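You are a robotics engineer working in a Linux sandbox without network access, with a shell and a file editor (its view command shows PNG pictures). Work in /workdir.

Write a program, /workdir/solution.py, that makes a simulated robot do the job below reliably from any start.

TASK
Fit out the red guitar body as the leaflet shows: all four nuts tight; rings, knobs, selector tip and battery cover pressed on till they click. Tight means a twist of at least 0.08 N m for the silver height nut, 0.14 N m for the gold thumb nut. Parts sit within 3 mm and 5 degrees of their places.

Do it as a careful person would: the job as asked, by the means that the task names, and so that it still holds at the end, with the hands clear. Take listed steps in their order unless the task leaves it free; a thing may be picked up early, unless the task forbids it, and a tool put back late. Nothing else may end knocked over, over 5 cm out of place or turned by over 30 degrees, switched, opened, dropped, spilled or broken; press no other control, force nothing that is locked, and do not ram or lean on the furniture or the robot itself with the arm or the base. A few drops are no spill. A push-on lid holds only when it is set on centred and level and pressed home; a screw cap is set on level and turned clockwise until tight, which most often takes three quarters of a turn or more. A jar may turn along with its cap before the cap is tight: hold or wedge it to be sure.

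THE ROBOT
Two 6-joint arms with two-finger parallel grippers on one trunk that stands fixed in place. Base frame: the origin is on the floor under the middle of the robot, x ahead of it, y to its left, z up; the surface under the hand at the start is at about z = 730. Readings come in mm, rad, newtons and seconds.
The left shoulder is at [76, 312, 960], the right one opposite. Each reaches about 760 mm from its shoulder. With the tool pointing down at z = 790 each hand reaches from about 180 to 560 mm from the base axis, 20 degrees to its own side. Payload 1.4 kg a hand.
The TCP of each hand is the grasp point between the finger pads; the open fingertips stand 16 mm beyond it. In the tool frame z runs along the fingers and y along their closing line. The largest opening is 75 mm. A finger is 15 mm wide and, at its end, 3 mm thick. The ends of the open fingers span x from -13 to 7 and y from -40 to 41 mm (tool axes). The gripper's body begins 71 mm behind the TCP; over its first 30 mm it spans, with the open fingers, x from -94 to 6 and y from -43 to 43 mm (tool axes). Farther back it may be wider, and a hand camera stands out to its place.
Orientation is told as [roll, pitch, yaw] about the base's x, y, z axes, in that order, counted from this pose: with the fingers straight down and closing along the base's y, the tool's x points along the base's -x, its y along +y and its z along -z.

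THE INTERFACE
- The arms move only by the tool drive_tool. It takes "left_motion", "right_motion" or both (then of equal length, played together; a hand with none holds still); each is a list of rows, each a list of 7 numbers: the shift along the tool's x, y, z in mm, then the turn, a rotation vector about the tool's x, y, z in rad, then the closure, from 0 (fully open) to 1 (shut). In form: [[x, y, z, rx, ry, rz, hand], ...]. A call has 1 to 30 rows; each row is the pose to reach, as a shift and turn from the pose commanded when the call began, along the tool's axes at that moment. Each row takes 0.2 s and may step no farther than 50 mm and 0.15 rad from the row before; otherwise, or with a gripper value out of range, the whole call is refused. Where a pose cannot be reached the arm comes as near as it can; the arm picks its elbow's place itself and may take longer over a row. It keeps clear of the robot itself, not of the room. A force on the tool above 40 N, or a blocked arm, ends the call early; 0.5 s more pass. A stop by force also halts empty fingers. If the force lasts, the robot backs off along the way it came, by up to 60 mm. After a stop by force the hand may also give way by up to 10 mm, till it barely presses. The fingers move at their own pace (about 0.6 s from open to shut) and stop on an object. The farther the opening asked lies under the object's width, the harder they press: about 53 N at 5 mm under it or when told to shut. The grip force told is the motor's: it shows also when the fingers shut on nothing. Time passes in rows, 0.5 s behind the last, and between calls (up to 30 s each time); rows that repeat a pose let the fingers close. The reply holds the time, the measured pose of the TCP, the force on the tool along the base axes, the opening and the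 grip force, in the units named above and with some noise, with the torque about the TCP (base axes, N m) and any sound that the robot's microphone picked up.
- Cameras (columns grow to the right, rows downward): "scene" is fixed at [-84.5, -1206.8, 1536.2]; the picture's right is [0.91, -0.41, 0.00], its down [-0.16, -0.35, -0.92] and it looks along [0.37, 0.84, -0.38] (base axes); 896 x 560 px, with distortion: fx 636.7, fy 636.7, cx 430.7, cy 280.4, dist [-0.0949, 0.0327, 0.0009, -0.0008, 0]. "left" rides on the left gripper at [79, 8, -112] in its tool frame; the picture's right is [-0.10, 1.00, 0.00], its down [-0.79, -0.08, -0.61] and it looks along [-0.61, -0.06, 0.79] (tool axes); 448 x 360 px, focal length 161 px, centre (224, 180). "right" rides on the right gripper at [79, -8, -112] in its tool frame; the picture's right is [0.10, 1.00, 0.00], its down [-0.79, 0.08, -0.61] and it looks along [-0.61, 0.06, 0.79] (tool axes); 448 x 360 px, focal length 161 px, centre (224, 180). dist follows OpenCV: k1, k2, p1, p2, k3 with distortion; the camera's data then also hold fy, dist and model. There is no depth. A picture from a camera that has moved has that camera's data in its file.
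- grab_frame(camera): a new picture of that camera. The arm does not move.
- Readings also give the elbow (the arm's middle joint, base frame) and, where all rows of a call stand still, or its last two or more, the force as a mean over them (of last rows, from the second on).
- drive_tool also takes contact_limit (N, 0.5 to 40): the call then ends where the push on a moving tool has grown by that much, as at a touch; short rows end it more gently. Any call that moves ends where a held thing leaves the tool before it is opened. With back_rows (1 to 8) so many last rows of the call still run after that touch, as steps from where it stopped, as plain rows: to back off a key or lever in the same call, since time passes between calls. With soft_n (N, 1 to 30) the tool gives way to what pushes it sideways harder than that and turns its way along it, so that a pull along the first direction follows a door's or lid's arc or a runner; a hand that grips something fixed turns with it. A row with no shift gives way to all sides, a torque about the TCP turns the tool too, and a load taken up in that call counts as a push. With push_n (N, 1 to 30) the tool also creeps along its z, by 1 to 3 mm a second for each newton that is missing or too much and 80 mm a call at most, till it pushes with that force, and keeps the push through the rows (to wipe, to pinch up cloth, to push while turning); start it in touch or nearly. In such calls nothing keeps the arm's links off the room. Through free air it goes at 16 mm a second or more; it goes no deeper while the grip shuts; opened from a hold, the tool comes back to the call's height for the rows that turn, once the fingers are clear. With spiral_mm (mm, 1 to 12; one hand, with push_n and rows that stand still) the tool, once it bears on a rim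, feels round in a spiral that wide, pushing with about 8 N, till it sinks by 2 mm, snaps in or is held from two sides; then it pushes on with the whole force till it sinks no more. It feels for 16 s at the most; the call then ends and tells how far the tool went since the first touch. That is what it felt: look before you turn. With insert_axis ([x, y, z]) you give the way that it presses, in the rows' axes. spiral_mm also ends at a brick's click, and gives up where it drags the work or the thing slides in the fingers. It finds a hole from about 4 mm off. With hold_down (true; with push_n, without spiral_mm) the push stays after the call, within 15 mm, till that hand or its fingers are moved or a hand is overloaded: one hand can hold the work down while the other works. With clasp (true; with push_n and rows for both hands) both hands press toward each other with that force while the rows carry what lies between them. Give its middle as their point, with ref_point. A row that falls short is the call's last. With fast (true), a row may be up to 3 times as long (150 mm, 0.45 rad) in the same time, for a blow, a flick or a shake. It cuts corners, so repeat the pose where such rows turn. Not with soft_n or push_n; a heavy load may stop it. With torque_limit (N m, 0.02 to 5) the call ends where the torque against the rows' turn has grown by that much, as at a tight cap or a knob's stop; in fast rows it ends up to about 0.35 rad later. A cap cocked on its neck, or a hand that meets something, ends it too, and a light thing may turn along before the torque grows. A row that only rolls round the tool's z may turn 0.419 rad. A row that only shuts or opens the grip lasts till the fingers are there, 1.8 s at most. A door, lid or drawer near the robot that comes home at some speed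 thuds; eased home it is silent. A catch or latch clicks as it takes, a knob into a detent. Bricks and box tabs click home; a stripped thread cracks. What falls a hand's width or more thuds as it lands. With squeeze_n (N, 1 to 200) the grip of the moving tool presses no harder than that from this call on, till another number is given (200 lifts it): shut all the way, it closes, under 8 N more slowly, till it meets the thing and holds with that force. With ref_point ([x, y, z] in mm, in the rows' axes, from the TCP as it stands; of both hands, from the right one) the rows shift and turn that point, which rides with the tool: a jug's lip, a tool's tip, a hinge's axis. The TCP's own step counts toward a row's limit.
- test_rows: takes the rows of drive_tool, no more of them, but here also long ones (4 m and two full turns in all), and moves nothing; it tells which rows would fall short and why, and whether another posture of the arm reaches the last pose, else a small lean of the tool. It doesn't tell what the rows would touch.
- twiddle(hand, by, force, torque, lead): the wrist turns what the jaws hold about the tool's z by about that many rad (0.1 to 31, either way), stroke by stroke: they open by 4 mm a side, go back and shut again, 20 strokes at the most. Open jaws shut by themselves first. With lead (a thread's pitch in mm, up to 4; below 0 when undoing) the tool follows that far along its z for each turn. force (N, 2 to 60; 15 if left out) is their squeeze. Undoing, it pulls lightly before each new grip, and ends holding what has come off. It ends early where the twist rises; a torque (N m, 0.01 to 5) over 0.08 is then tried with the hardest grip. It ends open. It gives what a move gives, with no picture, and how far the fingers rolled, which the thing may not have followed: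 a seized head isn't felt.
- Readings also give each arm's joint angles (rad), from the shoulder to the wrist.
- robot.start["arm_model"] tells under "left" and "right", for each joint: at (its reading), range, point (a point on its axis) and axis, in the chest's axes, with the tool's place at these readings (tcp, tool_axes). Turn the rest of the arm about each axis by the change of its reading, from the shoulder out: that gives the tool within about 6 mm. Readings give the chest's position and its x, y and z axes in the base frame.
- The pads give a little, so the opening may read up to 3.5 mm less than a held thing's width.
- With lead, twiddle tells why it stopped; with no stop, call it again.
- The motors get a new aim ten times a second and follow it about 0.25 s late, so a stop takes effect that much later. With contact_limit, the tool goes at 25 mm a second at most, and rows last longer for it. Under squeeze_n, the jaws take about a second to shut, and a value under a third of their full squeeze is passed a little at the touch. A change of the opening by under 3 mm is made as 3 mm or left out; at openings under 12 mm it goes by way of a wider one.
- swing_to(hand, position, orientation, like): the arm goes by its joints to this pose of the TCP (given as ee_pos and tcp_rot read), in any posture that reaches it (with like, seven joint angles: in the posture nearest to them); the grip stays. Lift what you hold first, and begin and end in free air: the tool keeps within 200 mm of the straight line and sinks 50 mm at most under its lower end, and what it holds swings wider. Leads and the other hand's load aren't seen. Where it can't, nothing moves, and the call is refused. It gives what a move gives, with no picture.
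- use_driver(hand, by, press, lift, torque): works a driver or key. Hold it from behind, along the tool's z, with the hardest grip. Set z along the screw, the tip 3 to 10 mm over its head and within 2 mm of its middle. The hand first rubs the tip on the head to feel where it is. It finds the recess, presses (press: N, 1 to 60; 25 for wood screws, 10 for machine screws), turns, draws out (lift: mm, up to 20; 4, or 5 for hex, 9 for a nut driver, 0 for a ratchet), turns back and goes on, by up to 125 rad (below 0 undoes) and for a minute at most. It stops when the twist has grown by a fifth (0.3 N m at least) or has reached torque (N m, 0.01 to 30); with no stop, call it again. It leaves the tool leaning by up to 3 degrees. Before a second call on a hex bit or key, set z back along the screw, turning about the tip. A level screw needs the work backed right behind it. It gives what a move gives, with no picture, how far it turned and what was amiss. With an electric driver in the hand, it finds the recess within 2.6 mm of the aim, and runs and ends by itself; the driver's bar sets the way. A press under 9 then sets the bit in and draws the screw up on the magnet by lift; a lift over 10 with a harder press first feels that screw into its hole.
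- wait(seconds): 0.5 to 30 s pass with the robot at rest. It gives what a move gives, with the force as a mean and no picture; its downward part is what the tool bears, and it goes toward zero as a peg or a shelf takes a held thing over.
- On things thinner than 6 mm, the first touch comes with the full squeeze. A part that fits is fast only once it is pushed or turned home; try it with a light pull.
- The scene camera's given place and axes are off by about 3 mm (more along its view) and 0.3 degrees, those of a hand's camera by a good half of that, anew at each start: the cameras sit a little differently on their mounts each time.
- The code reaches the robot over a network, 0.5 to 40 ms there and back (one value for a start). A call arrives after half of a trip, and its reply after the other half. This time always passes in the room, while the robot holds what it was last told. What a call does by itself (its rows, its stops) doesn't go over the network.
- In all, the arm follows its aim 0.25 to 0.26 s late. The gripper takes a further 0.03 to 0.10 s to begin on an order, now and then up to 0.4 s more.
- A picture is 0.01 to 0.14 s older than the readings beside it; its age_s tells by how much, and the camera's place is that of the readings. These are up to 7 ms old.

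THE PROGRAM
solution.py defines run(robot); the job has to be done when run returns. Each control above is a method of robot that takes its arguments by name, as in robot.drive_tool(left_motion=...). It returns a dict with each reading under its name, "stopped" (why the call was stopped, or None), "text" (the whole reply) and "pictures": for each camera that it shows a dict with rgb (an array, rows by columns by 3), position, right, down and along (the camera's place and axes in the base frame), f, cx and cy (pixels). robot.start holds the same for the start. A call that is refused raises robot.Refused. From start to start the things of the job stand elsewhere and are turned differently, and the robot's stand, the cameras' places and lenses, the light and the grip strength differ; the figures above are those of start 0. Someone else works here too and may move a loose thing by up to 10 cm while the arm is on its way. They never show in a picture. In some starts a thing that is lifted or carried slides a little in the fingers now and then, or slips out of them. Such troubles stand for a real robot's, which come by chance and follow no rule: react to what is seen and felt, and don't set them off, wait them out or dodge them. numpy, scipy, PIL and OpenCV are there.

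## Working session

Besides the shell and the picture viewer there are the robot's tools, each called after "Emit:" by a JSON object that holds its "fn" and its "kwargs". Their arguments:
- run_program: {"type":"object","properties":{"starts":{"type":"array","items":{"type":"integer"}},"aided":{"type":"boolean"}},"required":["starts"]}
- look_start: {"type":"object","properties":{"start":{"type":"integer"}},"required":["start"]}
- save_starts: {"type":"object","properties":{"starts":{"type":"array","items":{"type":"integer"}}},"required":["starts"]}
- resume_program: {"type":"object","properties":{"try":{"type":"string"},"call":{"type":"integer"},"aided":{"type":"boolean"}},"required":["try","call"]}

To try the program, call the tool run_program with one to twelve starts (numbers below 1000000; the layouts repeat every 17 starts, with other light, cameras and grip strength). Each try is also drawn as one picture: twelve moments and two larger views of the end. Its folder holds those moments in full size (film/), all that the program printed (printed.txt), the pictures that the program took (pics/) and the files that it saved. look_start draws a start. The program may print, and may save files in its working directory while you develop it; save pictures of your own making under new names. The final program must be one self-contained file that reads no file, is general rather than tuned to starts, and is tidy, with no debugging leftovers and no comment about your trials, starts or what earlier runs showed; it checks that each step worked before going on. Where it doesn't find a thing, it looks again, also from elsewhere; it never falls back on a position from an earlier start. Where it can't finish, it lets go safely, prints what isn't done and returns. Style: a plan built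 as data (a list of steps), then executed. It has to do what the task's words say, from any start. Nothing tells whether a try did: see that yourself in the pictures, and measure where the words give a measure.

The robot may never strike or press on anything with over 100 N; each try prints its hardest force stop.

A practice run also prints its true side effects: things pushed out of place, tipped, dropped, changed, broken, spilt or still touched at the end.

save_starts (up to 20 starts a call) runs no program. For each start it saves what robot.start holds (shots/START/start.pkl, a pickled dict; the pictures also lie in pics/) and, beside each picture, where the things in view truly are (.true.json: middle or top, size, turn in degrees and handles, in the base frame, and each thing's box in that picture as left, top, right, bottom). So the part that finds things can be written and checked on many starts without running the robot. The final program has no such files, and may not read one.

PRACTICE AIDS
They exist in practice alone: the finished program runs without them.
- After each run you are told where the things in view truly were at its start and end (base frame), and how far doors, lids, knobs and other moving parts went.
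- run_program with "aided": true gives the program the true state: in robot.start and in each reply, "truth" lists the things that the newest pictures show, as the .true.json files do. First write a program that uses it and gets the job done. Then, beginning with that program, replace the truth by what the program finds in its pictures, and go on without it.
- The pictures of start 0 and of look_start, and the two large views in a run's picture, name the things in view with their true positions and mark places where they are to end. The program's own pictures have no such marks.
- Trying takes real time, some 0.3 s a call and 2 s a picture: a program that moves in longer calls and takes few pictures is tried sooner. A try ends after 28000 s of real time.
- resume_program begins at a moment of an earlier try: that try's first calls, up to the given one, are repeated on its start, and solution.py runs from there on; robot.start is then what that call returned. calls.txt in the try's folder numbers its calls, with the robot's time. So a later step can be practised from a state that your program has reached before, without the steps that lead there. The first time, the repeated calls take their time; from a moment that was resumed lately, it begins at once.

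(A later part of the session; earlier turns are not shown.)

```bash
cd /workdir && cat dev/45_hand.py dev/50_body.py
```

```text
# ---------------------------------------------------------------- driving a hand

SAFE_Z = 62.0  # over the body's top face, nothing of the job stands this high
PARKED = np.array([-0.75, 0.05, 1.75, 1.35, 1.57, 0.0])
SHAKE = FRICTION * [1, 1, -1, 1, 1, 1]
USUAL_TRIM = np.array([0, -3, -3, 0, 0, 0]) * 1e-3
STIFFNESS = np.array([80, 80, 80, 10, 10, 10]) * 1e3  # N mm per rad
HAND_CORNERS = np.array([[x, y, z] for x, z in ((7, 16), (-6, 16), (-94, -71), (100, -100)) for y in (-40, 40)], float)


class Trouble(Exception):
    """A step did not go as it should."""


class Hand:
    """One arm with its gripper and camera. Poses are the true ones, in the guitar body's frame."""

    def __init__(self, robot, side):
        self.robot, self.side = robot, side
        self.geometry = Geometry(robot.start, side)
        self.chain, self.given_mount = self.geometry.chain, self.geometry.mount
        self.opening, self.load, self.hold = FULL_OPENING, None, None
        self.take(robot.start)
        self.aim, self.trim = self.q, USUAL_TRIM

    def take(self, reply):
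        self.reply = reply
        self.q = self.chain.inverse(read_pose(reply, self.side))
        self.width = reply[self.side + "_width"]

    @property
    def lag(self):
        return float(np.clip(self.aim[0] - self.q[0], -0.008, 0.008))

    @property
    def pose(self):
        return self.geometry.tool(self.q, self.lag)

    def joints(self, goal):
        q = self.geometry.joints(goal)
        if self.chain.room(q) < -0.03:
            raise Trouble("out of reach")
        return q

    def play(self, path, **options):
        """Run through these joint angles, one a row. False if the robot stopped on the way."""
        closure = 1 - self.opening / FULL_OPENING
        for i in range(0, len(path), 24):
            back = inv(self.chain.forward(self.aim))
            steps = [back @ self.chain.forward(q) for q in path[i:i + 24]]
            rows = [[*T[:3, 3].tolist(), *rotvec(T[:3, :3]).tolist(), closure] for T in steps]
            self.take(self.robot.drive_tool(**{self.side + "_motion": rows}, **options))
            self.aim = path[i + len(rows) - 1]
            if self.reply["stopped"] or "out of reach" in self.reply["text"]:
                self.relax()
                return False
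        return True

    def relax(self):
        """Command the pose that the hand is in, so that it presses on nothing."""
        self.aim, side = self.q, self.side
        with contextlib.suppress(self.robot.Refused):
            self.take(self.robot.swing_to(hand=side, position=self.reply[side + "_ee_pos"],
                                          orientation=self.reply[side + "_tcp_rot"],
                                          like=self.reply[side + "_joint angles"]))

    def grip(self, opening, **options):
        self.opening = float(np.clip(opening, 0, FULL_OPENING))
        return self.play([self.aim], **options)

    def paced(self, path, step=40.0, turn=0.11):
        """Rows along a path of joint angles from the present aim, with a gentle start and end."""
        path = np.array([self.aim, *path])
        poses = [self.chain.forward(q) for q in path]
        moves = np.array([twist_to(a, b) for a, b in zip(poses, poses[1:])])
        cost = np.maximum(np.linalg.norm(moves[:, :3], axis=1) / step, np.linalg.norm(moves[:, 3:], axis=1) / turn)
        done = np.r_[0, np.cumsum(cost + 1e-6)]
        n = int(np.ceil(done[-1])) + 1
        share = np.cumsum(np.minimum(np.minimum(np.arange(n) + 0.5, n - 0.5 - np.arange(n)), 1))
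        return list(np.array([np.interp(share / share[-1] * done[-1], done, column) for column in path.T]).T)

    def line(self, start, goal, n=6):
        twist = twist_to(start, goal)
        return [self.joints(nudge(start, twist * t)) for t in np.linspace(0, 1, n + 1)[1:]]

    def lowest(self, T):
        points = HAND_CORNERS if self.load is None else np.vstack([HAND_CORNERS, apply(self.hold, self.load.kind.corners)])
        return apply(T, points)[:, 2].min()

    def travel(self, goal, rest=2):
        """Go through free air, high over the work; the goal is a pose or joint angles."""
        end = goal if goal.ndim == 1 else self.joints(goal)
        poses = [self.geometry.tool(q) for q in np.linspace(self.aim, end, 13)]
        floor = SAFE_Z if np.linalg.norm(twist_to(poses[0], poses[-1]) * [1, 1, 0, 60, 60, 60]) > 30 else -np.inf
        path = [self.geometry.joints(raised(T, max(0, floor - self.lowest(T)))) for T in poses]
        path = [q for q in path if self.chain.room(q) > -0.05]
        if not self.play(self.paced(path + [end]) + [end] * rest):
            raise Trouble("the arm met something on its way")

    def glide(self, goal, force=None, shake=1.0, step=5.0):
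        """Go straight to a pose, leading each joint by its friction, and shake the joints to rest on it."""
        start = self.pose
        way = twist_to(start, goal)
        n = int(np.ceil(max(np.linalg.norm(way[:3]) / step, np.linalg.norm(way[3:]) / 0.06)))
        line = np.array([self.q, *self.line(start, goal, n)])
        path = list(line[1:] + FRICTION * np.clip(np.diff(line, axis=0) * n / 0.002, -1, 1))
        if shake:
            path += [line[-1] + shake * s * SHAKE for s in np.repeat([1.1, -1.0, 0.9, -0.8], 2)] + [line[-1]]
        lead = self.trim + (0 if force is None else self.strain(force))
        if not self.play(self.in_rows([q + lead for q in path + path[-1:] * (0 if shake else 2)])):
            raise Trouble("the hand met something")
        return twist_to(goal, self.pose)

    def settle(self, goal, within=0.8, step=10.0):
        """Come to rest on a pose in free air, learning what the joints fall short by."""
        for i in range(4):
            miss = self.glide(goal, shake=1.3 if i else 1.1, step=step)
            self.trim = np.clip(self.trim + 0.6 * (self.joints(goal) - self.q), -0.5 * FRICTION, 0.5 * FRICTION)
            if np.linalg.norm(miss[:3] * [1, 1, 0.5]) < within:
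                break

    def rates(self):
        """How the TCP moves with each joint."""
        return self.geometry.body[:3, :3].T @ self.chain.jacobian(self.q)[:3]

    def dip(self, depth):
        """Go down (or up) a little by the shoulder alone, which alone keeps its line in spite of the friction."""
        turn, aim = -depth / self.rates()[2, 1], self.aim.copy()
        aim[1] = self.q[1] + self.trim[1] + np.sign(turn) * FRICTION[1]
        if not self.play([aim + share * turn * np.eye(6)[1] for share in (0, 0.33, 0.67, 1)]):
            raise Trouble("the hand met something")

    def over(self, goal, height):
        """The pose from which a dip by this height ends on the goal."""
        way = self.rates()[:, 1]
        return frame(goal[:3, 3] + way * height / way[2], goal[:3, :3])

    def circle(self, start, centre, turn, force=0.0, **options):
        """Turn the tool about the upright line through the centre, from the start pose."""
        n = int(np.ceil(abs(turn) / 0.11))
        about = [frame(centre, rot(t * Z)) @ frame(-centre) for t in np.linspace(0, turn, n + 1)]
        line = np.array([self.joints(T @ start) for T in about])
        path = line + FRICTION * np.clip(np.gradient(line, axis=0) / 0.004, -1, 1) + self.trim
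        if force:
            path += [self.strain(-force * Z, apply(inv(start), centre), q) for q in line]
        return self.play(self.in_rows(path), **options)

    def wiggle(self, force=2.0, size=3.0, rows=12):
        """Push down with the shoulder and the elbow, and stir the wrist so that the load slides into a hole."""
        strain = self.strain(-force * Z)
        aim = self.q + self.trim + strain + FRICTION * np.sign(strain) * [0, 1, 0, 0, 0, 0]
        turns = np.arange(rows) * np.pi / 2.5
        stir = size * np.sin(np.linspace(0.5, np.pi, rows))[:, None] ** 0.5 * FRICTION
        stir *= np.c_[0 * turns, 0 * turns, 0 * turns, np.cos(turns), np.sin(turns), 0 * turns]
        self.play(self.in_rows(aim + stir))

    def strain(self, force, point=None, q=None):
        """How far each joint's command has to lead so that a point of the tool pushes with this force."""
        q = self.q if q is None else q
        point = point if point is not None else np.zeros(3) if self.load is None else self.hold[:3, 3]
        jacobian = self.chain.jacobian(q, apply(self.chain.forward(q), point))[:3]
        return jacobian.T @ (self.geometry.body[:3, :3] @ force) / STIFFNESS

    def press(self, force, point=None):
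        """Push straight down with a force that grows and fades; gives the pose under the full force."""
        rest, strain = self.q + self.trim, self.strain(-force * Z, point)
        self.play(self.in_rows([rest + strain * s for s in (*np.linspace(0, 1, 7)[1:], 1, 1)]))
        pose, heard = self.pose, self.reply["text"]
        note(tag='press', e=self.aim - self.q, strain=strain)
        self.play(self.in_rows([self.q + self.trim + strain * s for s in (0.7, 0.35, 0, 0)]))
        return pose, heard

    def in_rows(self, path):
        """The path, with steps that are too long for a row cut up."""
        rows, last = [], self.aim
        for q in path:
            move = twist_to(self.chain.forward(last), self.chain.forward(q))
            n = int(max(np.linalg.norm(move[:3]) / 42, np.linalg.norm(move[3:]) / 0.13)) + 1
            rows += list(np.linspace(last, q, n + 1)[1:])
            last = q
        return rows

    def look(self):
        picture = self.robot.grab_frame(camera=self.side)["pictures"][self.side]
        self.q = self.chain.inverse(camera_pose(picture) @ inv(self.given_mount))
        T = self.pose
        view = View(picture, T @ self.geometry.mount, [(shape, T @ local) for shape, local in hand_pieces(self.width)])
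        view.picture, view.tool, view.q, view.lag = picture, T, self.q, self.lag
        return view

    def gaze(self, target, distance, tilt, turn=0.0, lean=0.0):
        """The tool pose from which the camera sees the target clear of the fingers."""
        out = target - apply(inv(self.geometry.body), self.chain.shoulder)
        R = rot(np.arctan2(out[1], out[0]) * Z) @ rot(lean * X) @ rot(-tilt * Y) @ rot(turn * Z) @ DOWN
        return frame(target - R @ (self.geometry.mount[:3, 3] + distance * unit(np.array([-0.17, 0, 1]))), R)

    def reachable_gaze(self, target, distance, tilt=0.0, turn=0.0, lean=0.0):
        """The gaze nearest to the one asked that the arm can take, or None."""
        for more in (0, 0.15, -0.15, 0.3, -0.3, 0.45, 0.6, 0.75):
            for farther in (0, 30, 60):
                T = self.gaze(target, distance + farther, tilt + more, turn, lean)
                if self.chain.room(self.geometry.rough_joints(T)) > 0.08 and self.lowest(T) > SAFE_Z:
                    return T
        return None


# ---------------------------------------------------------------- finding the guitar body


def spot_body(view):
    """The pose of the red body's outline in a picture, in the frame of the camera's pose."""
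    cell, half = 4.0, 52
    rgb = view.pixels
    red = np.where((rgb[..., 0] > 1.7 * rgb[..., 1:].max(2)) & (rgb[..., 0] > 45), 1, -1).astype(np.float32)
    xs, ys = np.meshgrid(np.arange(50, 1000, cell), np.arange(-550, 550, cell))
    ground = np.stack([xs, ys, np.full_like(xs, BODY_Z)], -1)
    plan = sample(red, view.project(ground)[0]) * view.shows(ground.reshape(-1, 3)).reshape(xs.shape)
    best = (0, None)
    for yaw in np.arange(72) * np.pi / 36:
        outline = (OUTLINE @ rot(yaw * Z)[:2, :2].T / cell + half).round().astype(np.int32)
        stencil = cv2.polylines(np.zeros((2 * half + 1,) * 2, np.float32), [outline], True, -1, 9)
        match = cv2.matchTemplate(plan.astype(np.float32), cv2.fillPoly(stencil, [outline], 1), cv2.TM_CCORR)
        _, score, _, (i, j) = cv2.minMaxLoc(match)
        if score / np.abs(stencil).sum() > best[0]:
            best = (score / np.abs(stencil).sum(), frame(ground[j + half, i + half], rot(yaw * Z)))
    return best[1] if best[0] > 0.3 else None


def learn_from(hand, view, marks):
    """Fit the body's marks to a picture, let the arm learn from it, and put the view right."""
    geometry = hand.geometry
    cov = geometry.doubt(view.q, view.lag)
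    starts = [np.eye(4)]
    if not geometry.sightings:
        starts = [frame([x, y, 0], rot(yaw * Z)) for x in (-12, 0, 12) for y in (-12, 0, 12) for yaw in (-0.07, 0, 0.07)]
    reaches = (8, 6, 4, 3, 2) if len(geometry.sightings) < 6 else (4, 3, 2)
    result = max((fit([view], marks, T, cov, reaches, np.eye(4)) for T in starts), key=lambda r: r.score * r.amount)
    if result.score < 0.55 or result.amount < (20 if geometry.sightings else 90):
        return False
    geometry.learn(view.q, view.lag, view.pose, result)
    view.move(geometry.tool(view.q, view.lag) @ inv(view.tool))
    view.move(inv(fit([view], marks, np.eye(4), geometry.doubt(view.q, view.lag), (3, 2)).pose))
    return True


def find_body(hand, marks):
    """Look for the body from one place after another, until its pockets are made out."""
    geometry, views = hand.geometry, []
    for x, y, distance in ((510, 0, 330), (510, 0, 260), (500, 150, 330), (500, -150, 330), (400, 0, 380), (620, 0, 380)):
        geometry.reset(frame([0, 0, BODY_Z]))
        goal = hand.reachable_gaze(np.array([x, y, 0.0]), distance, 0.3)
        if goal is None:
            continue
        hand.travel(goal, 4)
        view = hand.look()
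        view.move(geometry.body)
        body = spot_body(view)
        if body is not None:
            geometry.reset(body)
            hand.travel(hand.reachable_gaze(np.array([-20.0, 0, 0]), 240, 0.3), 4)
            if learn_from(hand, hand.look(), marks):
                return
    raise Trouble("the guitar body was not found")
```

```bash
cd /workdir && cat dev/55_plan.py dev/70_act.py
```

```text
# ---------------------------------------------------------------- planning grasps

PEGS = [(-180, 10), (-145, -120), (2, -97), (88, -114)]
STANDS = [(247, -45, 16, 0), (322, -50, 8, 0)]  # x, y, radius, top
STOPS = [(330, 0), (350, 120), (350, -120), (400, 230), (400, -230), (430, 340), (430, -340)]  # in the base frame
NEAREST = 295.0  # nothing is set down nearer to the robot than this
TRUNK_X = 165.0  # the hands stay farther ahead than this
MOVE_COST = 5.0
NUT_ROOM = 6.0  # how far each finger stands off a nut between strokes


class Ground:
    """The height of whatever the hand must keep off, as a map."""

    CELL, CORNER, SIZE = 1.5, np.array([-690.0, -480.0]), (920, 560)

    def __init__(self, parts):
        self.map = np.full(self.SIZE[::-1], TABLE_Z - BODY_Z, np.float32)
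        self.add(BOARD, BOARD_Z - BODY_Z)
        self.add(OUTLINE, 0)
        for x, y, r, top in [(x, y, 8, -12) for x, y in PEGS] + STANDS:
            self.add(circle(r, x, y), top)
        for y in range(185, 300, 10):
            self.add(rectangle(640, 200, 20, y + 100), (y - 195) * 3.0)
        for shape, T in [(POSTS, np.eye(4))] + [(part.kind.shape, part.pose) for part in parts]:
            for body in shape.solids:
                points = apply(T, body.corners)
                self.add(cv2.convexHull(points[:, :2].astype(np.float32))[:, 0], points[:, 2].max())
        self.maps = np.array([cv2.dilate(self.map, cv2.getStructuringElement(cv2.MORPH_ELLIPSE, (n, n))) + margin
                              for n, margin in ((13, 3.0), (3, 0.8))])

    def cells(self, xy):
        return np.clip(((xy - self.CORNER) / self.CELL).round(), 0, np.subtract(self.SIZE, 1)).astype(np.int32)

    def add(self, outline, top):
        cells = self.cells(outline)
        (i, j), (k, m) = cells.min(0), cells.max(0) + 1
        window = self.map[j:m, i:k]
        inside = cv2.fillPoly(np.zeros(window.shape, np.uint8), [cells - [i, j]], 1) > 0
        window[inside] = np.maximum(window[inside], top)

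    def height(self, xy):
        cells = self.cells(xy)
        return self.map[cells[..., 1], cells[..., 0]]

    def clearance(self, poses, width, body):
        """How far each pose of a hand that is open so wide stays above everything; -inf at the trunk."""
        points = hand_at(width) @ poses[:, :3, :3].transpose(0, 2, 1) + poses[:, None, :3, 3]
        cells = self.cells(points[..., :2])
        above = (points[..., 2] - self.maps[HAND_TIP.astype(int), cells[..., 1], cells[..., 0]]).min(1)
        return np.where((points @ body[0, :3]).min(1) + body[0, 3] > TRUNK_X, above, -np.inf)

    def rests(self, kind, body):
        """Poses in which a part could be set down on the bench, clear of other things and near the robot."""
        kernel = np.ones((3, 3), np.uint8)
        flat = (cv2.dilate(self.map, kernel) == cv2.erode(self.map, kernel)) & (self.map <= BOARD_Z - BODY_Z)
        room = cv2.distanceTransform(flat.astype(np.uint8), cv2.DIST_L2, 3) * self.CELL
        xy = np.stack(np.meshgrid(*[np.arange(0, n, 4) for n in self.SIZE]), -1).reshape(-1, 2) * self.CELL + self.CORNER
        ahead = apply(body, at_height(xy, 0))[:, :2]
        worth = np.where(ahead[:, 0] > NEAREST, 4 * np.minimum(room[::4, ::4].ravel(), kind.radius + 30), -np.inf)
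        for i in {(worth - np.linalg.norm(ahead - anchor, axis=1)).argmax() for anchor in STOPS}:
            for up in kind.rests:
                for yaw in np.arange(1 if kind.round and up[2] else 8) * np.pi / (8 if up[2] else 4):
                    pose = resting(kind, rot(yaw * Z) @ turn_onto(up, Z), np.r_[xy[i], self.height(xy[i])])
                    cells = self.cells(apply(pose, kind.shape.edges[:, :3])[:, :2])
                    if room[cells[:, 1], cells[:, 0]].min() > 5:
                        yield pose


def pose_costs(hand, ground, poses, width, opening, drop=0.0, spare=0.06):
    """What speaks against each tool pose (inf if it can't be taken), and how much higher it has to stay."""
    shape, T = poses.shape[:-2], poses.reshape(-1, 4, 4)
    width, opening = (np.broadcast_to(w, shape).ravel() for w in (width, opening))
    cost, lift = np.full(len(T), np.inf), np.zeros(len(T))
    cant, tilt = np.abs(T[:, 2, 1]), np.arccos(np.clip(-T[:, 2, 2], -1, 1))
    i = np.flatnonzero((cant < 0.6) & (tilt < 1.25))
    room = np.min([hand.chain.room(hand.geometry.rough_joints(frame(z * Z) @ T[i])) for z in (0, 45)], 0)
    i, room = i[room > spare], room[room > spare]
    clear = np.min([ground.clearance(T[i], w[i], hand.geometry.body) for w in (width, opening)], 0)
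    lift[i] = np.maximum(-clear, 0)
    total = 0.06 / np.minimum(room, 0.3) + 1.5 * tilt[i] ** 2 + 6 * cant[i] ** 2 + 0.3 * lift[i]
    cost[i] = np.where(lift[i] <= drop, total + 0.3 / (1 + np.abs(clear)), np.inf)
    return cost.reshape(shape), lift.reshape(shape)


def squared(kind, pose):
    """The same pose, but a round part is spun so that its y lies level."""
    if not kind.round or abs(pose[2, 2]) > 0.9999:
        return pose
    y = unit(cross(Z, pose[:3, 2]))
    return frame(pose[:3, 3], np.c_[cross(y, pose[:3, 2]), y, pose[:3, 2]])


def grasp_costs(hands, ground, kind, pose, drop=0.0):
    """The cost of each hand's each grasp of a part at this pose, and the tool's pose for it."""
    g = kind.grasps
    T = (squared(kind, pose) @ kind.alike)[:, None] @ g.poses
    cost = np.array([pose_costs(hand, ground, T, g.width, g.opening, drop)[0] for hand in hands])
    return cost.min(1), T[cost.argmin(1), np.arange(len(g.cost))]


def resting(kind, R, spot):
    """The pose in which a part that is turned so stands on a spot."""
    return frame(spot - (kind.corners @ R.T)[:, 2].min() * Z, R)


def with_toppling(kind, cost):
    """The costs of setting a part down, where it may be let go aslant and fall upright."""
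    g = kind.grasps
    table = np.full((len(cost), len(kind.pinches), g.level.max() + 1, LEANS), np.inf)
    table[:, g.pinch, g.level, g.lean] = cost
    steps = round(kind.topple * LEANS / (2 * np.pi))
    return np.min([table[:, g.pinch, g.level, (g.lean + s) % LEANS] + 0.4 * abs(s) for s in range(-steps, steps + 1)], 0)


@dataclass
class Move:
    """One pick and place: the hand, the tool's pose at the part, the pinch, and where the part goes."""
    hand: "Hand"
    tool: np.ndarray
    pinch: Pinch
    target: np.ndarray
    final: bool
    cost: float


def plan_move(hands, ground, part, goal, drop, taker=None, stage=False):
    """The first move of the cheapest way to bring a part to its goal, with stops on the bench if need be."""
    kind, g = part.kind, part.kind.grasps
    take, tools = grasp_costs(hands, ground, kind, part.pose)
    take = take + g.cost + [[0 if taker in (None, hand) else np.inf] for hand in hands]
    onward = np.where(g.final, 1.5 * grasp_costs(hands, ground, kind, goal, drop)[0], np.inf)
    ways = [(take + onward + (np.inf if stage else 0), None)]
    stops = []
    if ways[0][0].min() > MOVE_COST + 3:
        for pose in ground.rests(kind, hands[0].geometry.body):
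            cost = grasp_costs(hands, ground, kind, pose)[0]
            stops.append((pose, cost + g.cost, with_toppling(kind, cost) if pose[2, 2] > 0.9 else cost + 3))
        for _ in range(3 if stops else 0):
            totals = np.array([put + (again + onward).min() + MOVE_COST for _, again, put in stops])
            ways.append((take + totals.min(0), totals.argmin(0)))
            onward = np.minimum(onward, totals.min(0))
    cost, which = min(ways, key=lambda way: way[0].min())
    if not np.isfinite(cost.min()):
        return None
    h, j = np.unravel_index(cost.argmin(), cost.shape)
    target = goal if which is None else stops[which[h, j]][0]
    return Move(hands[h], tools[h, j], kind.pinches[g.pinch[j]], target, which is None, cost.min())


def plan_stroke(hands, ground, nut):
    """The hand, the tool's first pose and the angle of the best stroke that turns a nut clockwise."""
    g, best = nut.kind.grasps, (np.inf, None)
    tools = (frame(nut.place) @ nut.kind.alike[:ROUND])[::-1, None] @ g.poses
    for hand in hands:
        cost = pose_costs(hand, ground, tools, g.width, g.width + 2 * NUT_ROOM, spare=0.08)[0]
        worst = cost
        for steps in range(1, ROUND // 2 + 1):
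            worst = np.maximum(worst, np.roll(cost, -steps, 0))
            total = worst + 1.5 * g.cost + 12 / steps
            if total.min() < best[0]:
                best = (total.min(), (hand, tools[np.unravel_index(total.argmin(), total.shape)], 2 * np.pi * steps / ROUND))
    return best[1]


# ---------------------------------------------------------------- handling the parts


def in_axes(R, cov):
    """A pose covariance that is given in a frame's own axes, in the world's."""
    M = np.kron(np.eye(2), R)
    return M @ cov @ M.T


def fused(cov, information):
    return np.linalg.inv(np.linalg.inv(cov) + information)


class Bench:
    """The two hands, what is known of the parts, and the skills to handle them."""

    def __init__(self, robot):
        self.robot = robot
        self.hands = [Hand(robot, side) for side in ("left", "right")]
        self.parts, self.pockets, self.busy = [], dict(POCKETS), None

    def ground(self, *without):
        return Ground([part for part in self.parts if part not in without])

    def use(self, hand):
        """Get the other hand out of the way."""
        if self.busy not in (None, hand):
            self.busy.travel(PARKED, 0)
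        self.busy = hand

    def marks(self):
        return [(shape, np.eye(4)) for shape in (*self.pockets.values(), BOARD_EDGE, POSTS)]

    def look(self, hand):
        view = hand.look()
        own = len(view.screens)
        view.screens += [(part.kind.shape, view.tool @ hand.hold if part is hand.load else part.pose)
                         for part in self.parts if part.fitted or part is hand.load]
        tool = view.tool
        view.anchored = learn_from(hand, view, self.marks())
        view.screens = view.screens[:own]
        return view

    def screens(self, part):
        near = [(p.kind.shape, p.pose) for p in self.parts if p is not part and np.linalg.norm(p.place - part.place) < 110]
        return near + [(BODY, np.eye(4))]

    def refit(self, hand, view, part, reaches=(6, 4, 3, 2)):
        """Bring what is known of a part's pose up to date with a picture; gives the fit's score."""
        doubt = hand.geometry.doubt(view.q, view.lag, part.place)
        result = fit([view], part.kind.shape, part.pose, part.cov + doubt, reaches, screens=self.screens(part))
        if result.score > 0.3:
            part.pose, part.cov = result.pose, fused(part.cov + doubt, result.information) + doubt
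        return result.score

    def refit_load(self, hand, view):
        part = hand.load
        start = view.tool @ hand.hold
        sight = unit(start[:3, 3] - view.eye)
        cov = in_axes(view.tool[:3, :3], spread([1.2, 0.5, 1.2], [0.01, 0.012, 0.015]))
        cov[:3, :3] -= 0.9 * np.outer(cov[:3, :3] @ sight, cov[:3, :3] @ sight) / (sight @ cov[:3, :3] @ sight)
        result = fit([view], part.kind.shape, start, cov, (5, 3, 2))
        note(tag='load', twist=twist_to(hand.hold, inv(view.tool) @ result.pose), score=result.score, pose=result.pose, view=view.pose, kind=part.kind.name)
        if result.score > 0.3:
            hand.hold = inv(view.tool) @ result.pose
        part.pose = view.tool @ hand.hold
        return result.score

    def pick(self, part, goal, drop):
        """Take a part up on its way to the goal; gives the planned move."""
        ground, hover, taker = self.ground(part), None, None
        for _ in range(4):
            move = plan_move(self.hands, ground, part, goal, drop, taker)
            if move is None:
                raise Trouble(f"no way was found to take the {part.kind.name}")
            hand = taker = move.hand
            above = raised(move.tool, 40)
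            if hover is not None and np.linalg.norm(twist_to(hover, above) * [1, 1, 1, 50, 50, 50]) < 15:
                break
            self.use(hand)
            hover, hand.opening = above, move.pinch.opening
            hand.travel(hover, 3)
            score = self.refit(hand, self.look(hand), part)
            say(f"  hover score {score:.2f}")
        hand.settle(raised(move.tool, 20), 1.2)
        miss = hand.glide(move.tool)
        hand.grip(0, squeeze_n=200)
        hold = inv(hand.pose) @ part.pose
        say(f"  {hand.side} cost {move.cost:.1f} tilt {angle(move.tool[:3, 2], -Z):.2f} final {move.final} miss {miss[:3]} width {hand.width} of {move.pinch.width}")
        planned = inv(move.tool) @ part.pose
        planned[:3, 3] += (hold - planned)[:3, 3] * [1, 0, 1]
        hand.load, hand.hold = part, planned
        hand.glide(raised(hand.pose, 30), shake=0, step=10)
        self.refit_load(hand, self.look(hand))
        return move

    def tool_for(self, hand, goal, drop, opening, topple=0.0):
        """The best tool pose at which the load is at the goal, and how far above it has to be let go."""
        kind, hold = hand.load.kind, hand.hold
        tools = goal @ kind.alike @ inv(hold)
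        cost, lift = pose_costs(hand, self.ground(hand.load), tools, hand.width, opening, drop, 0.02)
        if not np.isfinite(cost.min()):
            raise Trouble(f"the {kind.name} can't be brought to its place in this hold")
        return tools[cost.argmin()], lift[cost.argmin()]

    def put(self, move):
        """Set the load down on the bench, aslant if it has to be and will fall upright."""
        hand, part = move.hand, move.hand.load
        kind, ground = part.kind, self.ground(part)
        spot = np.r_[move.target[:2, 3], ground.height(move.target[:2, 3])]
        slants = np.linspace(-1, 1, 9) * kind.topple * (move.target[2, 2] > 0.9)
        tools = np.array([resting(kind, (move.target @ alike @ inv(hand.hold) @ frame(R=rot(s * Y)) @ hand.hold)[:3, :3], spot)
                          for s in slants for alike in kind.alike]) @ inv(hand.hold)
        cost, lift = pose_costs(hand, ground, tools, hand.width, move.pinch.opening, 3, 0.02)
        cost += 3 * np.abs(slants).repeat(len(kind.alike))
        if not np.isfinite(cost.min()):
            raise Trouble(f"the {kind.name} can't be set down in this hold")
        tool = raised(tools[cost.argmin()], lift[cost.argmin()])
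        hand.travel(raised(tool, 30), 1)
        hand.glide(raised(tool, 0.5))
        self.let_go(hand, move.pinch.opening)
        part.pose = resting(kind, turn_onto(part.pose[:3, :3] @ move.target[2, :3], Z) @ part.pose[:3, :3], spot)
        part.cov = spread([4, 4, 1], [0.02, 0.02, 0.1])

    def fetch(self, part, goal, drop):
        for _ in range(5):
            move = self.pick(part, goal, drop)
            if move.final:
                return move
            self.put(move)
        raise Trouble(f"no good hold of the {part.kind.name} was found")

    def let_go(self, hand, opening):
        part = hand.load
        hand.grip(opening)
        part.pose, hand.load = hand.pose @ hand.hold, None
        hand.glide(raised(hand.pose, 35), shake=0, step=10)

    def insert(self, hand, goal, entry, drop, opening, base=None):
        """Bring the load over its place and feel it in; entry is how far above the goal it first may touch."""
        tool, lift = self.tool_for(hand, goal if base is None else base.pose @ goal, drop + 2, opening)
        turned = tool @ hand.hold if base is None else inv(base.pose) @ tool @ hand.hold
        hand.travel(raised(tool, entry + 22), 3)
        for height in (entry + 10, None):
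            view = self.look(hand)
            self.refit_load(hand, view)
            if base is not None:
                self.refit(hand, view, base, (4, 3, 2))
            tool = hand.pose @ inv(view.tool) @ (turned if base is None else base.pose @ turned) @ inv(hand.hold)
            if height:
                hand.settle(raised(tool, height), 2)
        self.peck(hand, tool, entry)
        here = hand.pose
        tool[:2, 3] = here[:2, 3]
        miss = hand.glide(raised(tool, lift - 1.5))
        say(f"  down: miss {miss[:3]} {np.degrees(miss[3:])} F {hand.reply[hand.side + '_ft_force']} lift {lift:.1f}")
        return tool

    def peck(self, hand, tool, entry):
        """Dab the load on the rim, each time where the hole most likely is, until it sinks in."""
        grid = np.stack(np.meshgrid(*[np.arange(-5, 5.1, 0.25)] * 2), -1)
        far = (grid ** 2).sum(-1)
        belief = np.exp(-far / (2 * 1.1 ** 2)) + 0.05 * np.exp(-far / (2 * 2.5 ** 2))
        top, sunk = entry, max(entry - 5, 0.45 * entry)
        for attempt in range(16):
            offset = grid.reshape(-1, 2)[cv2.GaussianBlur(belief, (0, 0), 3).argmax()]
            hand.settle(hand.over(frame(tool[:3, 3] + [*offset, top], tool[:3, :3]), 5), 1.3)
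            hand.dip(hand.pose[2, 3] - tool[2, 3] - top + 2.5)
            landed = now = twist_to(tool, hand.pose)
            for _ in range(3):
                before = now[2]
                hand.wiggle()
                now = twist_to(tool, hand.pose)
                if now[2] < sunk or before - now[2] < 1:
                    break
            say(f"  peck {attempt} aim {offset} landed {landed[:3]} now {now[:3]}")
            if now[2] < sunk:
                return
            belief *= 1 - 0.85 * np.exp(-(((grid - landed[:2]) ** 2).sum(-1) / 1.2 ** 2) ** 2)
            top = now[2] + 0.5
            hand.glide(raised(hand.pose, 6), shake=0)
        raise Trouble(f"the {hand.load.kind.name} did not go in")
```

```bash
cd /workdir && cat exp/rec.py exp/cal.py exp/truth.py exp/dev.py exp/m4.py b.sh build.py rl.py vl.py
```

```text
import pickle, time, traceback
LOG = []
np.set_printoptions(suppress=True, precision=1, linewidth=200)
class Rec:
    "records every call"
    def __init__(s, robot):
        s.r, s.start, s.Refused, s.n, s.truth, s.t = robot, robot.start, robot.Refused, 0, robot.start.get('truth'), 0
    def __getattr__(s, name):
        def call(**kw):
            rep = getattr(s.r, name)(**kw); s.n += 1; s.t = rep.get('t', s.t)
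            if rep.get('truth'): s.truth = rep['truth']
            keep = dict(rep)
            if keep.get('pictures'): keep['pictures'] = {c: {**p, 'rgb': cv2.imencode('.png', np.ascontiguousarray(p['rgb']), [cv2.IMWRITE_PNG_COMPRESSION, 1])[1]} for c, p in keep['pictures'].items()}
            LOG.append(dict(n=s.n, call=name, args=kw, reply=keep))
            return rep
        return call
def note(**kw): LOG.append(dict(call='note', **kw))
def dump(robot, hands):
    pickle.dump(dict(log=LOG, start=robot.start, geo={h.side: {k: v for k, v in h.geometry.__dict__.items() if k != 'chain'} for h in hands}), open('log.pkl', 'wb'))
MARKS = [(s, np.eye(4)) for s in (*POCKETS.values(), BOARD_EDGE)]
def snap(hand, tag):
    v = hand.look(); ok = learn_from(hand, v, MARKS)
    note(tag=tag, side=hand.side, q=v.q, lag=v.lag, width=hand.width, pose=v.pose, tool=v.tool, ok=ok)
    return v
def calibrate(hand):
    hand.relax()
    hand.geometry.fit_mount([hand.robot.start['pictures'][hand.side]], 75.)
    find_body(hand, MARKS)
    views = []
    for x, y, d, tilt, turn, lean in ((-30, 0, 230, .3, .9, 0), (-60, 0, 210, .1, 1.5, .3), (0, -30, 210, .6, .4, -.3), (-40, 0, 200, 0, -.5, .3), (-30, 0, 220, .4, -1.4, -.1), (-60, -20, 190, .7, -.3, .1)):
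        T = hand.reachable_gaze(np.array([x, y, 0.]), d, tilt, turn, lean)
        if T is not None:
            hand.travel(T, 4); views.append(snap(hand, 'cal'))
    return views
NAMES = {'black guitar pickup': BLACK_PICKUP, 'silver guitar pickup': SILVER_PICKUP, 'silver guitar bridge': BRIDGE, 'gold tailpiece': TAILPIECE, 'silver control plate': PLATE, 'pickup selector': SELECTOR, 'blue preamp battery': BATTERY, 'cream pickup ring': RING, 'silver height nut': HEIGHT_NUT, 'gold thumb nut': THUMB_NUT, 'black control knob': KNOB, 'orange selector tip': TIP, 'black battery cover': COVER}
TILTED = {(0, 'orange selector tip', 439, -293, 748): [0.054, 0.343, 0.938, 285.135, -0.121, 0.934, -0.335, -78.313, -0.991, -0.096, 0.092, -30.423], (1, 'cream pickup ring', 716, 362, 743): [-0.924, 0.37, -0.096, -420.805, -0.377, -0.923, 0.071, 149.657, -0.063, 0.102, 0.993, -35.508], (1, 'gold thumb nut', 371, 172, 741): [0.255, 0.963, -0.086, -229.478, -0.686, 0.117, -0.718, -196.046, -0.682, 0.242, 0.691, -36.104], (1, 'orange selector tip', 349, -351, 736): [-0.217, -0.699, -0.682, 292.254, -0.016, -0.696, 0.718, -217.845, -0.976, 0.167, 0.14, -43.397], (2, 'blue preamp battery', 371, -173, 746): [0.907, 0.421, 0.035, 216.141, -0.367, 0.827, -0.425, -195.764, -0.208, 0.373, 0.904, -33.388], (2, 'gold thumb nut', 366, 339, 740): [-0.017, 0.996, -0.089, -296.4, -0.023, 0.088, 0.996, -200.224, 1.0, 0.019, 0.021, -38.837], (2, 'gold thumb nut', 368, 176, 740): [0.17, -0.98, 0.107, -133.84, 0.029, 0.113, 0.993, -198.542, -0.985, -0.166, 0.047, -37.797], (2, 'orange selector tip', 430, -206, 748): [-0.027, -0.849, 0.528, 247.712, 0.144, 0.52, 0.842, -136.741, -0.989, 0.099, 0.108, -30.71], (2, 'silver control plate', 713, -279, 755): [0.047, 0.996, 0.078, 322.072, -0.989, 0.036, 0.145, 147.347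, 0.141, -0.084, 0.986, -23.114], (3, 'black guitar pickup', 508, 421, 754): [-0.399, -0.855, -0.331, -428.916, 0.907, -0.421, -0.004, -8.026, -0.136, -0.301, 0.944, -25.725], (3, 'cream pickup ring', 668, 384, 745): [0.902, 0.431, 0.004, -391.624, -0.423, 0.883, 0.204, 151.736, 0.085, -0.186, 0.979, -33.576], (3, 'gold thumb nut', 314, 267, 740): [0.018, -0.997, -0.081, -274.374, 0.039, -0.08, 0.996, -203.002, -0.999, -0.021, 0.037, -38.365], (3, 'orange selector tip', 604, -388, 748): [0.051, 0.409, -0.911, 380.13, 0.032, 0.911, 0.411, 87.684, 0.998, -0.05, 0.034, -30.649], (3, 'silver control plate', 680, -289, 754): [0.417, -0.765, -0.491, 280.524, 0.888, 0.229, 0.398, 163.544, -0.192, -0.602, 0.775, -23.402], (4, 'black control knob', 737, -301, 740): [0.228, 0.942, -0.248, 243.193, 0.007, 0.253, 0.967, 171.546, 0.974, -0.222, 0.051, -37.739], (4, 'orange selector tip', 421, -251, 748): [0.04, 0.185, 0.982, 193.701, 0.001, 0.983, -0.185, -146.02, -0.999, 0.008, 0.039, -30.663], (5, 'black guitar pickup', 455, 432, 751): [-0.408, 0.882, -0.238, -439.85, -0.911, -0.411, 0.039, -61.343, -0.063, 0.233, 0.971, -28.186], (5, 'cream pickup ring', 605, 425, 743): [0.946, -0.131, -0.298, -432.752, 0.142, 0.99, 0.017, 87.568, 0.292, -0.059, 0.954, -33.272], (5, 'gold thumb nut', 313, 353, 740): [0.051, -0.969, -0.243, -359.953, 0.051, -0.24, 0.969, -203.491, -0.997, -0.062, 0.037, -37.28], (5, 'orange selector tip', 482, -375, 748): [-0.084, -0.952, 0.293, 367.35, 0.076, 0.287, 0.955, -34.997, -0.994, 0.102, 0.048, -29.425], (6, 'cream pickup ring', 671, 342, 743): [-0.928, -0.363, -0.084, -400.247, 0.347, -0.924, 0.163, 154.115, -0.137, 0.122, 0.983, -35.954], (6, 'gold tailpiece', 319, -93, 745): [-0.297, 0.955, 0.014, 36.391, -0.893, -0.273, -0.357, -196.644, -0.337, -0.119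, 0.934, -33.258], (6, 'orange selector tip', 467, -435, 748): [-0.715, -0.699, 0.017, 377.672, -0.002, -0.022, -1.0, -49.609, 0.699, -0.715, 0.015, -30.483], (6, 'silver control plate', 675, -368, 754): [0.23, 0.97, -0.078, 309.812, -0.952, 0.241, 0.187, 158.436, 0.201, 0.031, 0.979, -23.635], (6, 'silver guitar pickup', 364, 387, 749): [0.889, -0.178, -0.422, -444.663, 0.175, 0.983, -0.047, -152.35, 0.424, -0.032, 0.905, -30.442], (7, 'black control knob', 722, -257, 740): [0.89, -0.418, 0.182, 248.879, -0.114, 0.183, 0.976, 155.123, -0.442, -0.89, 0.115, -38.181], (7, 'gold thumb nut', 366, 337, 740): [-0.017, 0.987, 0.161, -345.38, 0.005, 0.161, -0.987, -200.895, -1.0, -0.016, -0.008, -38.105], (7, 'orange selector tip', 406, -184, 748): [-0.051, -0.913, -0.405, 176.157, 0.078, 0.401, -0.913, -161.256, 0.996, -0.079, 0.051, -29.353], (7, 'silver control plate', 483, -438, 754): [-0.649, -0.744, 0.158, 430.575, 0.739, -0.666, -0.102, -84.261, 0.181, 0.051, 0.982, -26.253], (7, 'silver guitar pickup', 462, 446, 749): [0.031, 0.01, -0.999, -453.796, 0.011, -1.0, -0.01, -104.695, -0.999, -0.011, -0.031, -29.69], (8, 'black guitar pickup', 520, 480, 751): [-0.819, 0.489, -0.3, -437.624, -0.514, -0.858, 0.007, -46.51, -0.254, 0.16, 0.954, -27.371], (8, 'cream pickup ring', 682, 462, 746): [0.829, -0.507, -0.237, -419.41, 0.53, 0.847, 0.042, 115.7, 0.179, -0.16, 0.971, -31.735], (8, 'orange selector tip', 568, -284, 748): [-0.006, -0.348, -0.938, 326.292, 0.009, -0.938, 0.348, 0.782, -1.0, -0.006, 0.008, -30.169], (8, 'silver height nut', 374, 443, 740): [-0.389, -0.916, -0.098, -400.606, 0.528, -0.134, -0.839, -193.431, 0.755, -0.378, 0.536, -37.965], (9, 'black battery cover', 405, -381, 748): [-0.155, -0.968, 0.196, 422.655, 0.988, -0.152, 0.028, -61.849, 0.003, 0.198, 0.98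, -31.513], (9, 'cream pickup ring', 629, 475, 742): [0.963, 0.213, -0.168, -433.795, -0.206, 0.977, 0.056, 162.065, 0.176, -0.02, 0.984, -34.998], (9, 'gold thumb nut', 263, 77, 740): [-0.006, 0.992, -0.125, -34.256, -0.061, 0.125, 0.99, -202.799, 0.998, 0.014, 0.06, -38.657], (9, 'orange selector tip', 455, -225, 748): [-0.016, 0.866, -0.501, 266.974, -0.095, 0.497, 0.863, -11.812, 0.995, 0.061, 0.074, -30.131], (9, 'silver control plate', 615, -261, 754): [-0.863, 0.472, 0.181, 302.932, -0.47, -0.881, 0.054, 148.08, 0.185, -0.038, 0.982, -24.496], (10, 'black battery cover', 653, -530, 748): [-0.03, 0.989, 0.143, 421.584, -0.999, -0.032, 0.01, 86.111, 0.014, -0.142, 0.99, -31.56], (10, 'cream pickup ring', 700, 330, 742): [0.189, -0.973, -0.131, -437.757, 0.98, 0.177, 0.094, 133.045, -0.068, -0.147, 0.987, -35.843], (10, 'orange selector tip', 402, -236, 748): [-0.137, 0.893, 0.428, 128.876, 0.017, -0.43, 0.903, -164.498, 0.99, 0.131, 0.044, -30.127], (10, 'silver control plate', 543, -543, 754): [0.498, 0.862, 0.091, 434.558, -0.848, 0.506, -0.158, -23.133, -0.182, 0.001, 0.983, -24.623], (10, 'silver height nut', 436, 322, 740): [0.23, -0.571, -0.788, -430.484, 0.888, 0.454, -0.07, -130.824, 0.398, -0.684, 0.612, -38.617], (11, 'blue preamp battery', 375, -276, 748): [0.464, 0.886, 0.006, 218.33, -0.802, 0.423, -0.422, -191.488, -0.376, 0.191, 0.907, -30.793], (11, 'cream pickup ring', 440, 377, 743): [-0.8, -0.57, -0.187, -435.997, 0.579, -0.815, 0.005, -126.994, -0.156, -0.104, 0.982, -34.861], (11, 'orange selector tip', 560, -319, 748): [-0.967, -0.003, -0.253, 261.262, 0.253, -0.006, -0.967, -6.572, 0.002, -1.0, 0.007, -29.152], (11, 'silver guitar pickup', 370, 135, 752): [-0.295, -0.955, -0.034, -192.721, 0.898, -0.265, -0.353, -196.908, 0.328, -0.134, 0.935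, -28.576], (12, 'cream pickup ring', 592, 433, 741): [-0.968, -0.018, -0.251, -440.765, 0.012, -1.0, 0.025, 125.082, -0.251, 0.021, 0.968, -36.579], (12, 'orange selector tip', 382, -231, 748): [0.025, 0.302, 0.953, 222.867, -0.004, 0.953, -0.302, -84.37, -1.0, 0.004, 0.025, -30.127], (13, 'orange selector tip', 639, -57, 736): [0.028, 0.999, -0.027, 100.127, -0.006, -0.027, -1.0, 169.646, -1.0, 0.028, 0.005, -40.973], (14, 'blue preamp battery', 620, -443, 744): [1.0, -0.012, -0.016, 386.254, 0.02, 0.62, 0.784, 154.199, 0.001, -0.784, 0.62, -34.514], (14, 'gold thumb nut', 270, 290, 740): [-0.052, -0.996, -0.076, -347.601, 0.001, 0.076, -0.997, -197.22, 0.999, -0.052, -0.003, -37.269], (14, 'orange selector tip', 425, -444, 748): [0.082, 0.287, 0.954, 386.117, 0.057, 0.955, -0.292, -41.632, -0.995, 0.078, 0.062, -30.086], (14, 'silver height nut', 629, 208, 738): [-0.422, 0.903, -0.08, -266.646, 0.766, 0.402, 0.501, 162.39, 0.484, 0.15, -0.862, -40.191], (15, 'black battery cover', 570, -430, 748): [0.562, -0.794, 0.231, 422.844, 0.815, 0.579, 0.009, 54.314, -0.141, 0.184, 0.973, -30.352], (15, 'black guitar pickup', 413, 433, 749): [-0.901, -0.051, -0.431, -441.705, 0.056, -0.998, 0.001, -103.908, -0.431, -0.023, 0.902, -30.478], (15, 'cream pickup ring', 656, 381, 744): [0.001, 0.996, -0.092, -388.762, -0.972, 0.022, 0.233, 140.428, 0.234, 0.089, 0.968, -34.344], (15, 'orange selector tip', 432, -339, 748): [-0.103, 0.975, 0.198, 330.977, -0.017, 0.198, -0.98, -85.076, -0.995, -0.104, -0.004, -30.746], (16, 'cream pickup ring', 605, 330, 742): [-0.949, -0.196, -0.245, -438.041, 0.196, -0.98, 0.025, 138.294, -0.246, -0.024, 0.969, -36.625], (16, 'orange selector tip', 469, -547, 736): [0.024, -0.359, 0.933, 439.966, 0.006, 0.933, 0.359, 3.314, -1.0, -0.003, 0.024, -40.956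], (16, 'pickup selector', 411, -570, 746): [0.402, -0.082, 0.912, 464.117, 0.202, 0.979, -0.001, -55.508, -0.893, 0.185, 0.411, -31.9]}
def true_body(body): return frame([467 + 50 * round((body[0, 3] - 467) / 50), 42 + 50 * round((body[1, 3] - 42) / 50), 778], rot(-np.pi / 2 * Z))
def truth_part(t, body):
    "a Part from a truth entry"
    if t['name'] not in NAMES or 'centre' not in t: return None
    tilt = np.radians(t.get('tilt') or 0)
    T = inv(true_body(body)) @ frame(t['centre'], rot(np.radians(t['yaw']) * Z) @ rot((tilt if tilt > .9 else 0) * X))
    for k, v in TILTED.items():
        if k[1] == t['name'] and tilt > .04 and np.abs(np.subtract(k[2:], t['centre'])).max() < 3: T[:3] = np.reshape(v, (3, 4)); T[:3, :3] = rot(rotvec(T[:3, :3]))
    return Part(NAMES[t['name']], T, spread([2, 2, 1], [.02, .02, .03]))
def say(text): open('say.txt', 'a').write(text + '\n'); note(tag='say', text=text)
def extra(text): return ' | '.join(l for l in text.split('\n') if not l.startswith(('left_', 'right_', 'chest', 'head', 't:', 'left joints', 'right joints')))
def true_parts(bench, robot):
    body = bench.hands[0].geometry.body; seen = {}
    for e in LOG:
        for t in (e.get('reply') or {}).get('truth') or []:
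            if t['name'] in NAMES: seen = {k: v for k, v in seen.items() if k[0] != t['name'] or np.linalg.norm(np.subtract(k[1], t['centre'])) > 8}; seen[(t['name'], tuple(t['centre']))] = t
    ps = [truth_part(t, body) for t in seen.values()][::-1]
    return [p for i, p in enumerate(ps) if sum(q.kind is p.kind for q in ps[:i]) < (2 if p.kind in (RING, KNOB, HEIGHT_NUT, THUMB_NUT) else 1)]
def true_near(hand, part):
    "truth of the nearest thing of that kind, in the guitar frame"
    ps = [(p, t) for p, t in ((truth_part(t, hand.geometry.body), t) for t in hand.robot.truth) if p and p.kind is part.kind]
    if not ps: return None
    p, t = min(ps, key=lambda a: np.linalg.norm(a[0].place - part.place))
    return '%s yaw %s tilt %s' % (p.place, t['yaw'], t.get('tilt'))
def start_up(robot, sides=('left', 'right')):
    bench = Bench(robot)
    for hand in sorted(bench.hands, key=lambda h: h.q[0]): hand.travel(PARKED, 0)
    bench.hands = [h for h in bench.hands if h.side in sides]
    for hand in bench.hands:
        bench.use(hand); calibrate(hand)
        for x, y in ((240, -100), (400, -100), (300, 90)):
            T = hand.reachable_gaze(np.array([-hand.chain.mirror * x, y, -36.]), 250, .1)
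            if T is not None: hand.travel(T, 4); snap(hand, 'survey')
    bench.parts = true_parts(bench, robot)
    return bench
def nearest(bench, kind): return min([p for p in bench.parts if p.kind is kind and not p.fitted], key=lambda p: np.linalg.norm(p.place) + 300 * (abs(p.pose[2, 2]) < .9))
def reading(hand):
    r = hand.reply; s = hand.side
    return 'z %.1f F %s T %s w %.1f ff %.1f' % (hand.pose[2, 3], r[s + '_ft_force'], r[s + '_wrist_torque'], hand.width, r[s + '_finger_force'])
def truth_of(h, part):
    h.look(); ps = [(truth_part(t, h.geometry.body), t) for t in h.robot.truth if NAMES.get(t['name']) is part.kind]
    return min(ps, key=lambda a: np.linalg.norm(a[0].place - part.place)) if ps else (part, dict(yaw=0, centre=[0, 0, 0]))
def strokes(bench, part, squeezes):
    T0 = None; h0 = None; stuck = 0; at = part.place.copy()
    for stroke in range(30):
        if stuck >= len(squeezes): break
        h, T, turn = plan_stroke(bench.hands, bench.ground(part), part); bench.use(h); h.opening = 33.
        if T0 is None or h is not h0 or np.linalg.norm(twist_to(T, T0)[3:]) > .01: h.glide(raised(h.pose, 25), shake=0, step=10); h.travel(raised(T, 25), 0)
        else: h.circle(raised(frame(part.place, rot(-turn * Z)) @ frame(-part.place) @ T, 2), part.place, turn)
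        T0, h0 = T, h; h.settle(T, 1.2); h.grip(0, squeeze_n=squeezes[stuck]); out = []; y0 = truth_of(h, part)[1]['yaw']; total = 0
        for k in range(3):
            S = frame(part.place, rot(-turn * k / 3 * Z)) @ frame(-part.place) @ T
            ok = h.circle(S, part.place, -turn / 3, 2.); r = h.reply; p, tr = truth_of(h, part); d = (y0 - tr['yaw'] + 180) % 360 - 180; y0 = tr['yaw']; total += d
            out.append('e6 %.0f Tz %.2f d%d z%.0f%s' % ((h.aim - h.q)[5] * 1e3, r[h.side + '_wrist_torque'][2], d, p.place[2], extra(r['text'])))
        say('  s%d sq %d tilt %.2f turn %d: ' % (stroke, squeezes[stuck], angle(T[:3, 2], -Z), np.degrees(turn)) + '; '.join(out))
        stuck += total < .8 * np.degrees(turn)
        part.pose = frame([*at[:2], p.place[2] - .5]); h.grip(33, squeeze_n=200)
    h.glide(raised(h.pose, 30), shake=0, step=10)
def run(robot):
    robot = Rec(robot); bench = None
    try:
        bench = start_up(robot); b = true_body(bench.hands[0].geometry.body); nuts = b[1, 3] > -20 and b[0, 3] < 500; say(str(b[:2, 3]))
        A = [(TAILPIECE, (TAIL_X, 0, 8), 23.5, 6, 0), (HEIGHT_NUT, (BRIDGE_X, -BRIDGE_Y, 10), 15, 2, (5, 10, 15)), (HEIGHT_NUT, (BRIDGE_X, BRIDGE_Y, 10), 15, 2, (10, 20, 30, 40, 60, 60)),
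             (BRIDGE, (BRIDGE_X, 0, 15), 11, 6, 0), (THUMB_NUT, (TAIL_X, -TAIL_Y, 24), 7, 2, (5, 10, 15)), (THUMB_NUT, (TAIL_X, TAIL_Y, 24), 7, 2, (10, 20, 30, 40, 60, 60))]
        B = [(SILVER_PICKUP, (PICKUP_X[0], 0, -2), 15, 8, 0), (BLACK_PICKUP, (PICKUP_X[1], 0, -2), 15, 8, 0), (RING, (PICKUP_X[0], 0, 4), 11, 2, 'press'), (RING, (PICKUP_X[1], 0, 4), 11, 2, 'press'),
             (BATTERY, (*BATTERY_AT, -9), 17.5, 12, 0), (SELECTOR, (*SELECTOR_AT, 6), 15, 5, 0), (PLATE, (*PLATE_AT, 2), 14.5, 5, 0), (COVER, (*BATTERY_AT, 4), 5, 2, 'press'),
             (TIP, (*SELECTOR_AT, 24), 12, 1, 'press'), (KNOB, (PLATE_AT[0] - SHAFT_X, PLATE_AT[1], 14.5), 12, 1, 'press'), (KNOB, (PLATE_AT[0] + SHAFT_X, PLATE_AT[1], 14.5), 12, 1, 'press')]
        for kind, at, entry, drop, then in (A if nuts else B):
            say('%s t %d call %d' % (kind.name, robot.t, robot.n)); goal = frame(at)
            try:
                bench.parts = [p for p in bench.parts if p.fitted] + [p for p in true_parts(bench, robot) if not (abs(p.place[0]) < 150 and abs(p.place[1]) < 110)]
                part = nearest(bench, kind); move = bench.fetch(part, goal, drop); h = move.hand
                tool = bench.insert(h, goal, entry, drop, move.pinch.opening)
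                if then == 'press':
                    say('  before: %s' % truth_of(h, part)[0].place)
                    for force in (6, 12, 18, 25, 32):
                        pose, heard = h.press(force)
                        say('  press %d: z %.1f true %s %s' % (force, (pose @ h.hold)[2, 3], truth_of(h, part)[0].place, extra(heard)))
                        if 'click' in heard: break
                z = (h.pose @ h.hold)[2, 3]
                bench.let_go(h, move.pinch.opening); part.fitted = True; p, t = truth_of(h, part); part.pose = frame([*at[:2], p.place[2] - .5])
                say('  let go at %.1f, true %s yaw %s tilt %s' % (z, p.place, t['yaw'], t.get('tilt'))); bench.pockets.pop(kind.name.replace('control ', ''), None)
                if isinstance(then, tuple): strokes(bench, part, then)
            except Exception as e:
                say(traceback.format_exc()[-300:] if not isinstance(e, Trouble) else '  TROUBLE %s' % e)
                h = bench.busy; h.relax(); h.glide(raised(h.pose, 25), shake=0)
                if h.load is not None:
                    h.travel(PARKED); h.grip(75); h.load.fitted = True; h.load.pose = frame([600, 0, 0]); h.load = None
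    except Exception:
        say(traceback.format_exc())
    dump(robot, bench.hands)
#!/bin/bash
cd /workdir && python3 build.py exp/rec.py exp/cal.py exp/truth.py exp/dev.py exp/$1.py && python3 -c "exec(open('solution.py').read())"
import glob,sys
def source(extra=()):
    return ''.join(open(f).read() for f in sorted(glob.glob('/workdir/dev/[0-9][0-9]_*.py'))+list(extra))
if __name__=='__main__':
    open('/workdir/solution.py','w').write(source(sys.argv[1:]))
"read run logs"
from lib import *
def readlog(path):
    D=pickle.load(open(path+'/log.pkl','rb'))
    return D
def picture(e):
    p=dict(next(iter(e['reply']['pictures'].values()))); p['rgb']=cv2.imdecode(p['rgb'],1); return p
"overlay of the fit notes of a run: vl.py RUN first last [radius]"
from rl import *
def show(run,a,b,r=45,tags=('load','fit'),out='tmp/a.png',s=4,cols=4,kind=None):
    d=readlog(run); ims=[]; pic=None; K={k.name:k for k in globals().values() if isinstance(k,Kind)}
    for e in d['log']:
        if e['call']=='grab_frame': pic=e
        if e.get('tag') in tags and a<=pic['n']<=b and kind in (None,e['kind']):
            v=View(picture(pic),e['view']); im=draw(v,K[e['kind']].shape,e['pose'],s=s)
            im=draw(v,[(p,np.eye(4)) for p in (POSTS,*POCKETS.values())],np.eye(4),im,s,(255,255,0))
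            c=cut(im,v,e['pose'][:3,3]-[0,0,8*(e['tag']=='load')],r,s,380); cv2.putText(c,'%d %s %.2f'%(pic['n'],e['tag'],e['score']),(4,16),0,.55,(0,255,255),2); ims.append(c)
            if 'twist' in e: print(pic['n'],e['kind'],e['twist'][:3],np.degrees(e['twist'][3:]),'%.2f'%e['score'],e['pose'][:3,3])
    montage(ims,cols,out)
if __name__=='__main__': show('runs/'+sys.argv[1],int(sys.argv[2]),int(sys.argv[3]),*map(int,sys.argv[4:5]),**({'kind':sys.argv[5]} if len(sys.argv)>5 else {}))
```

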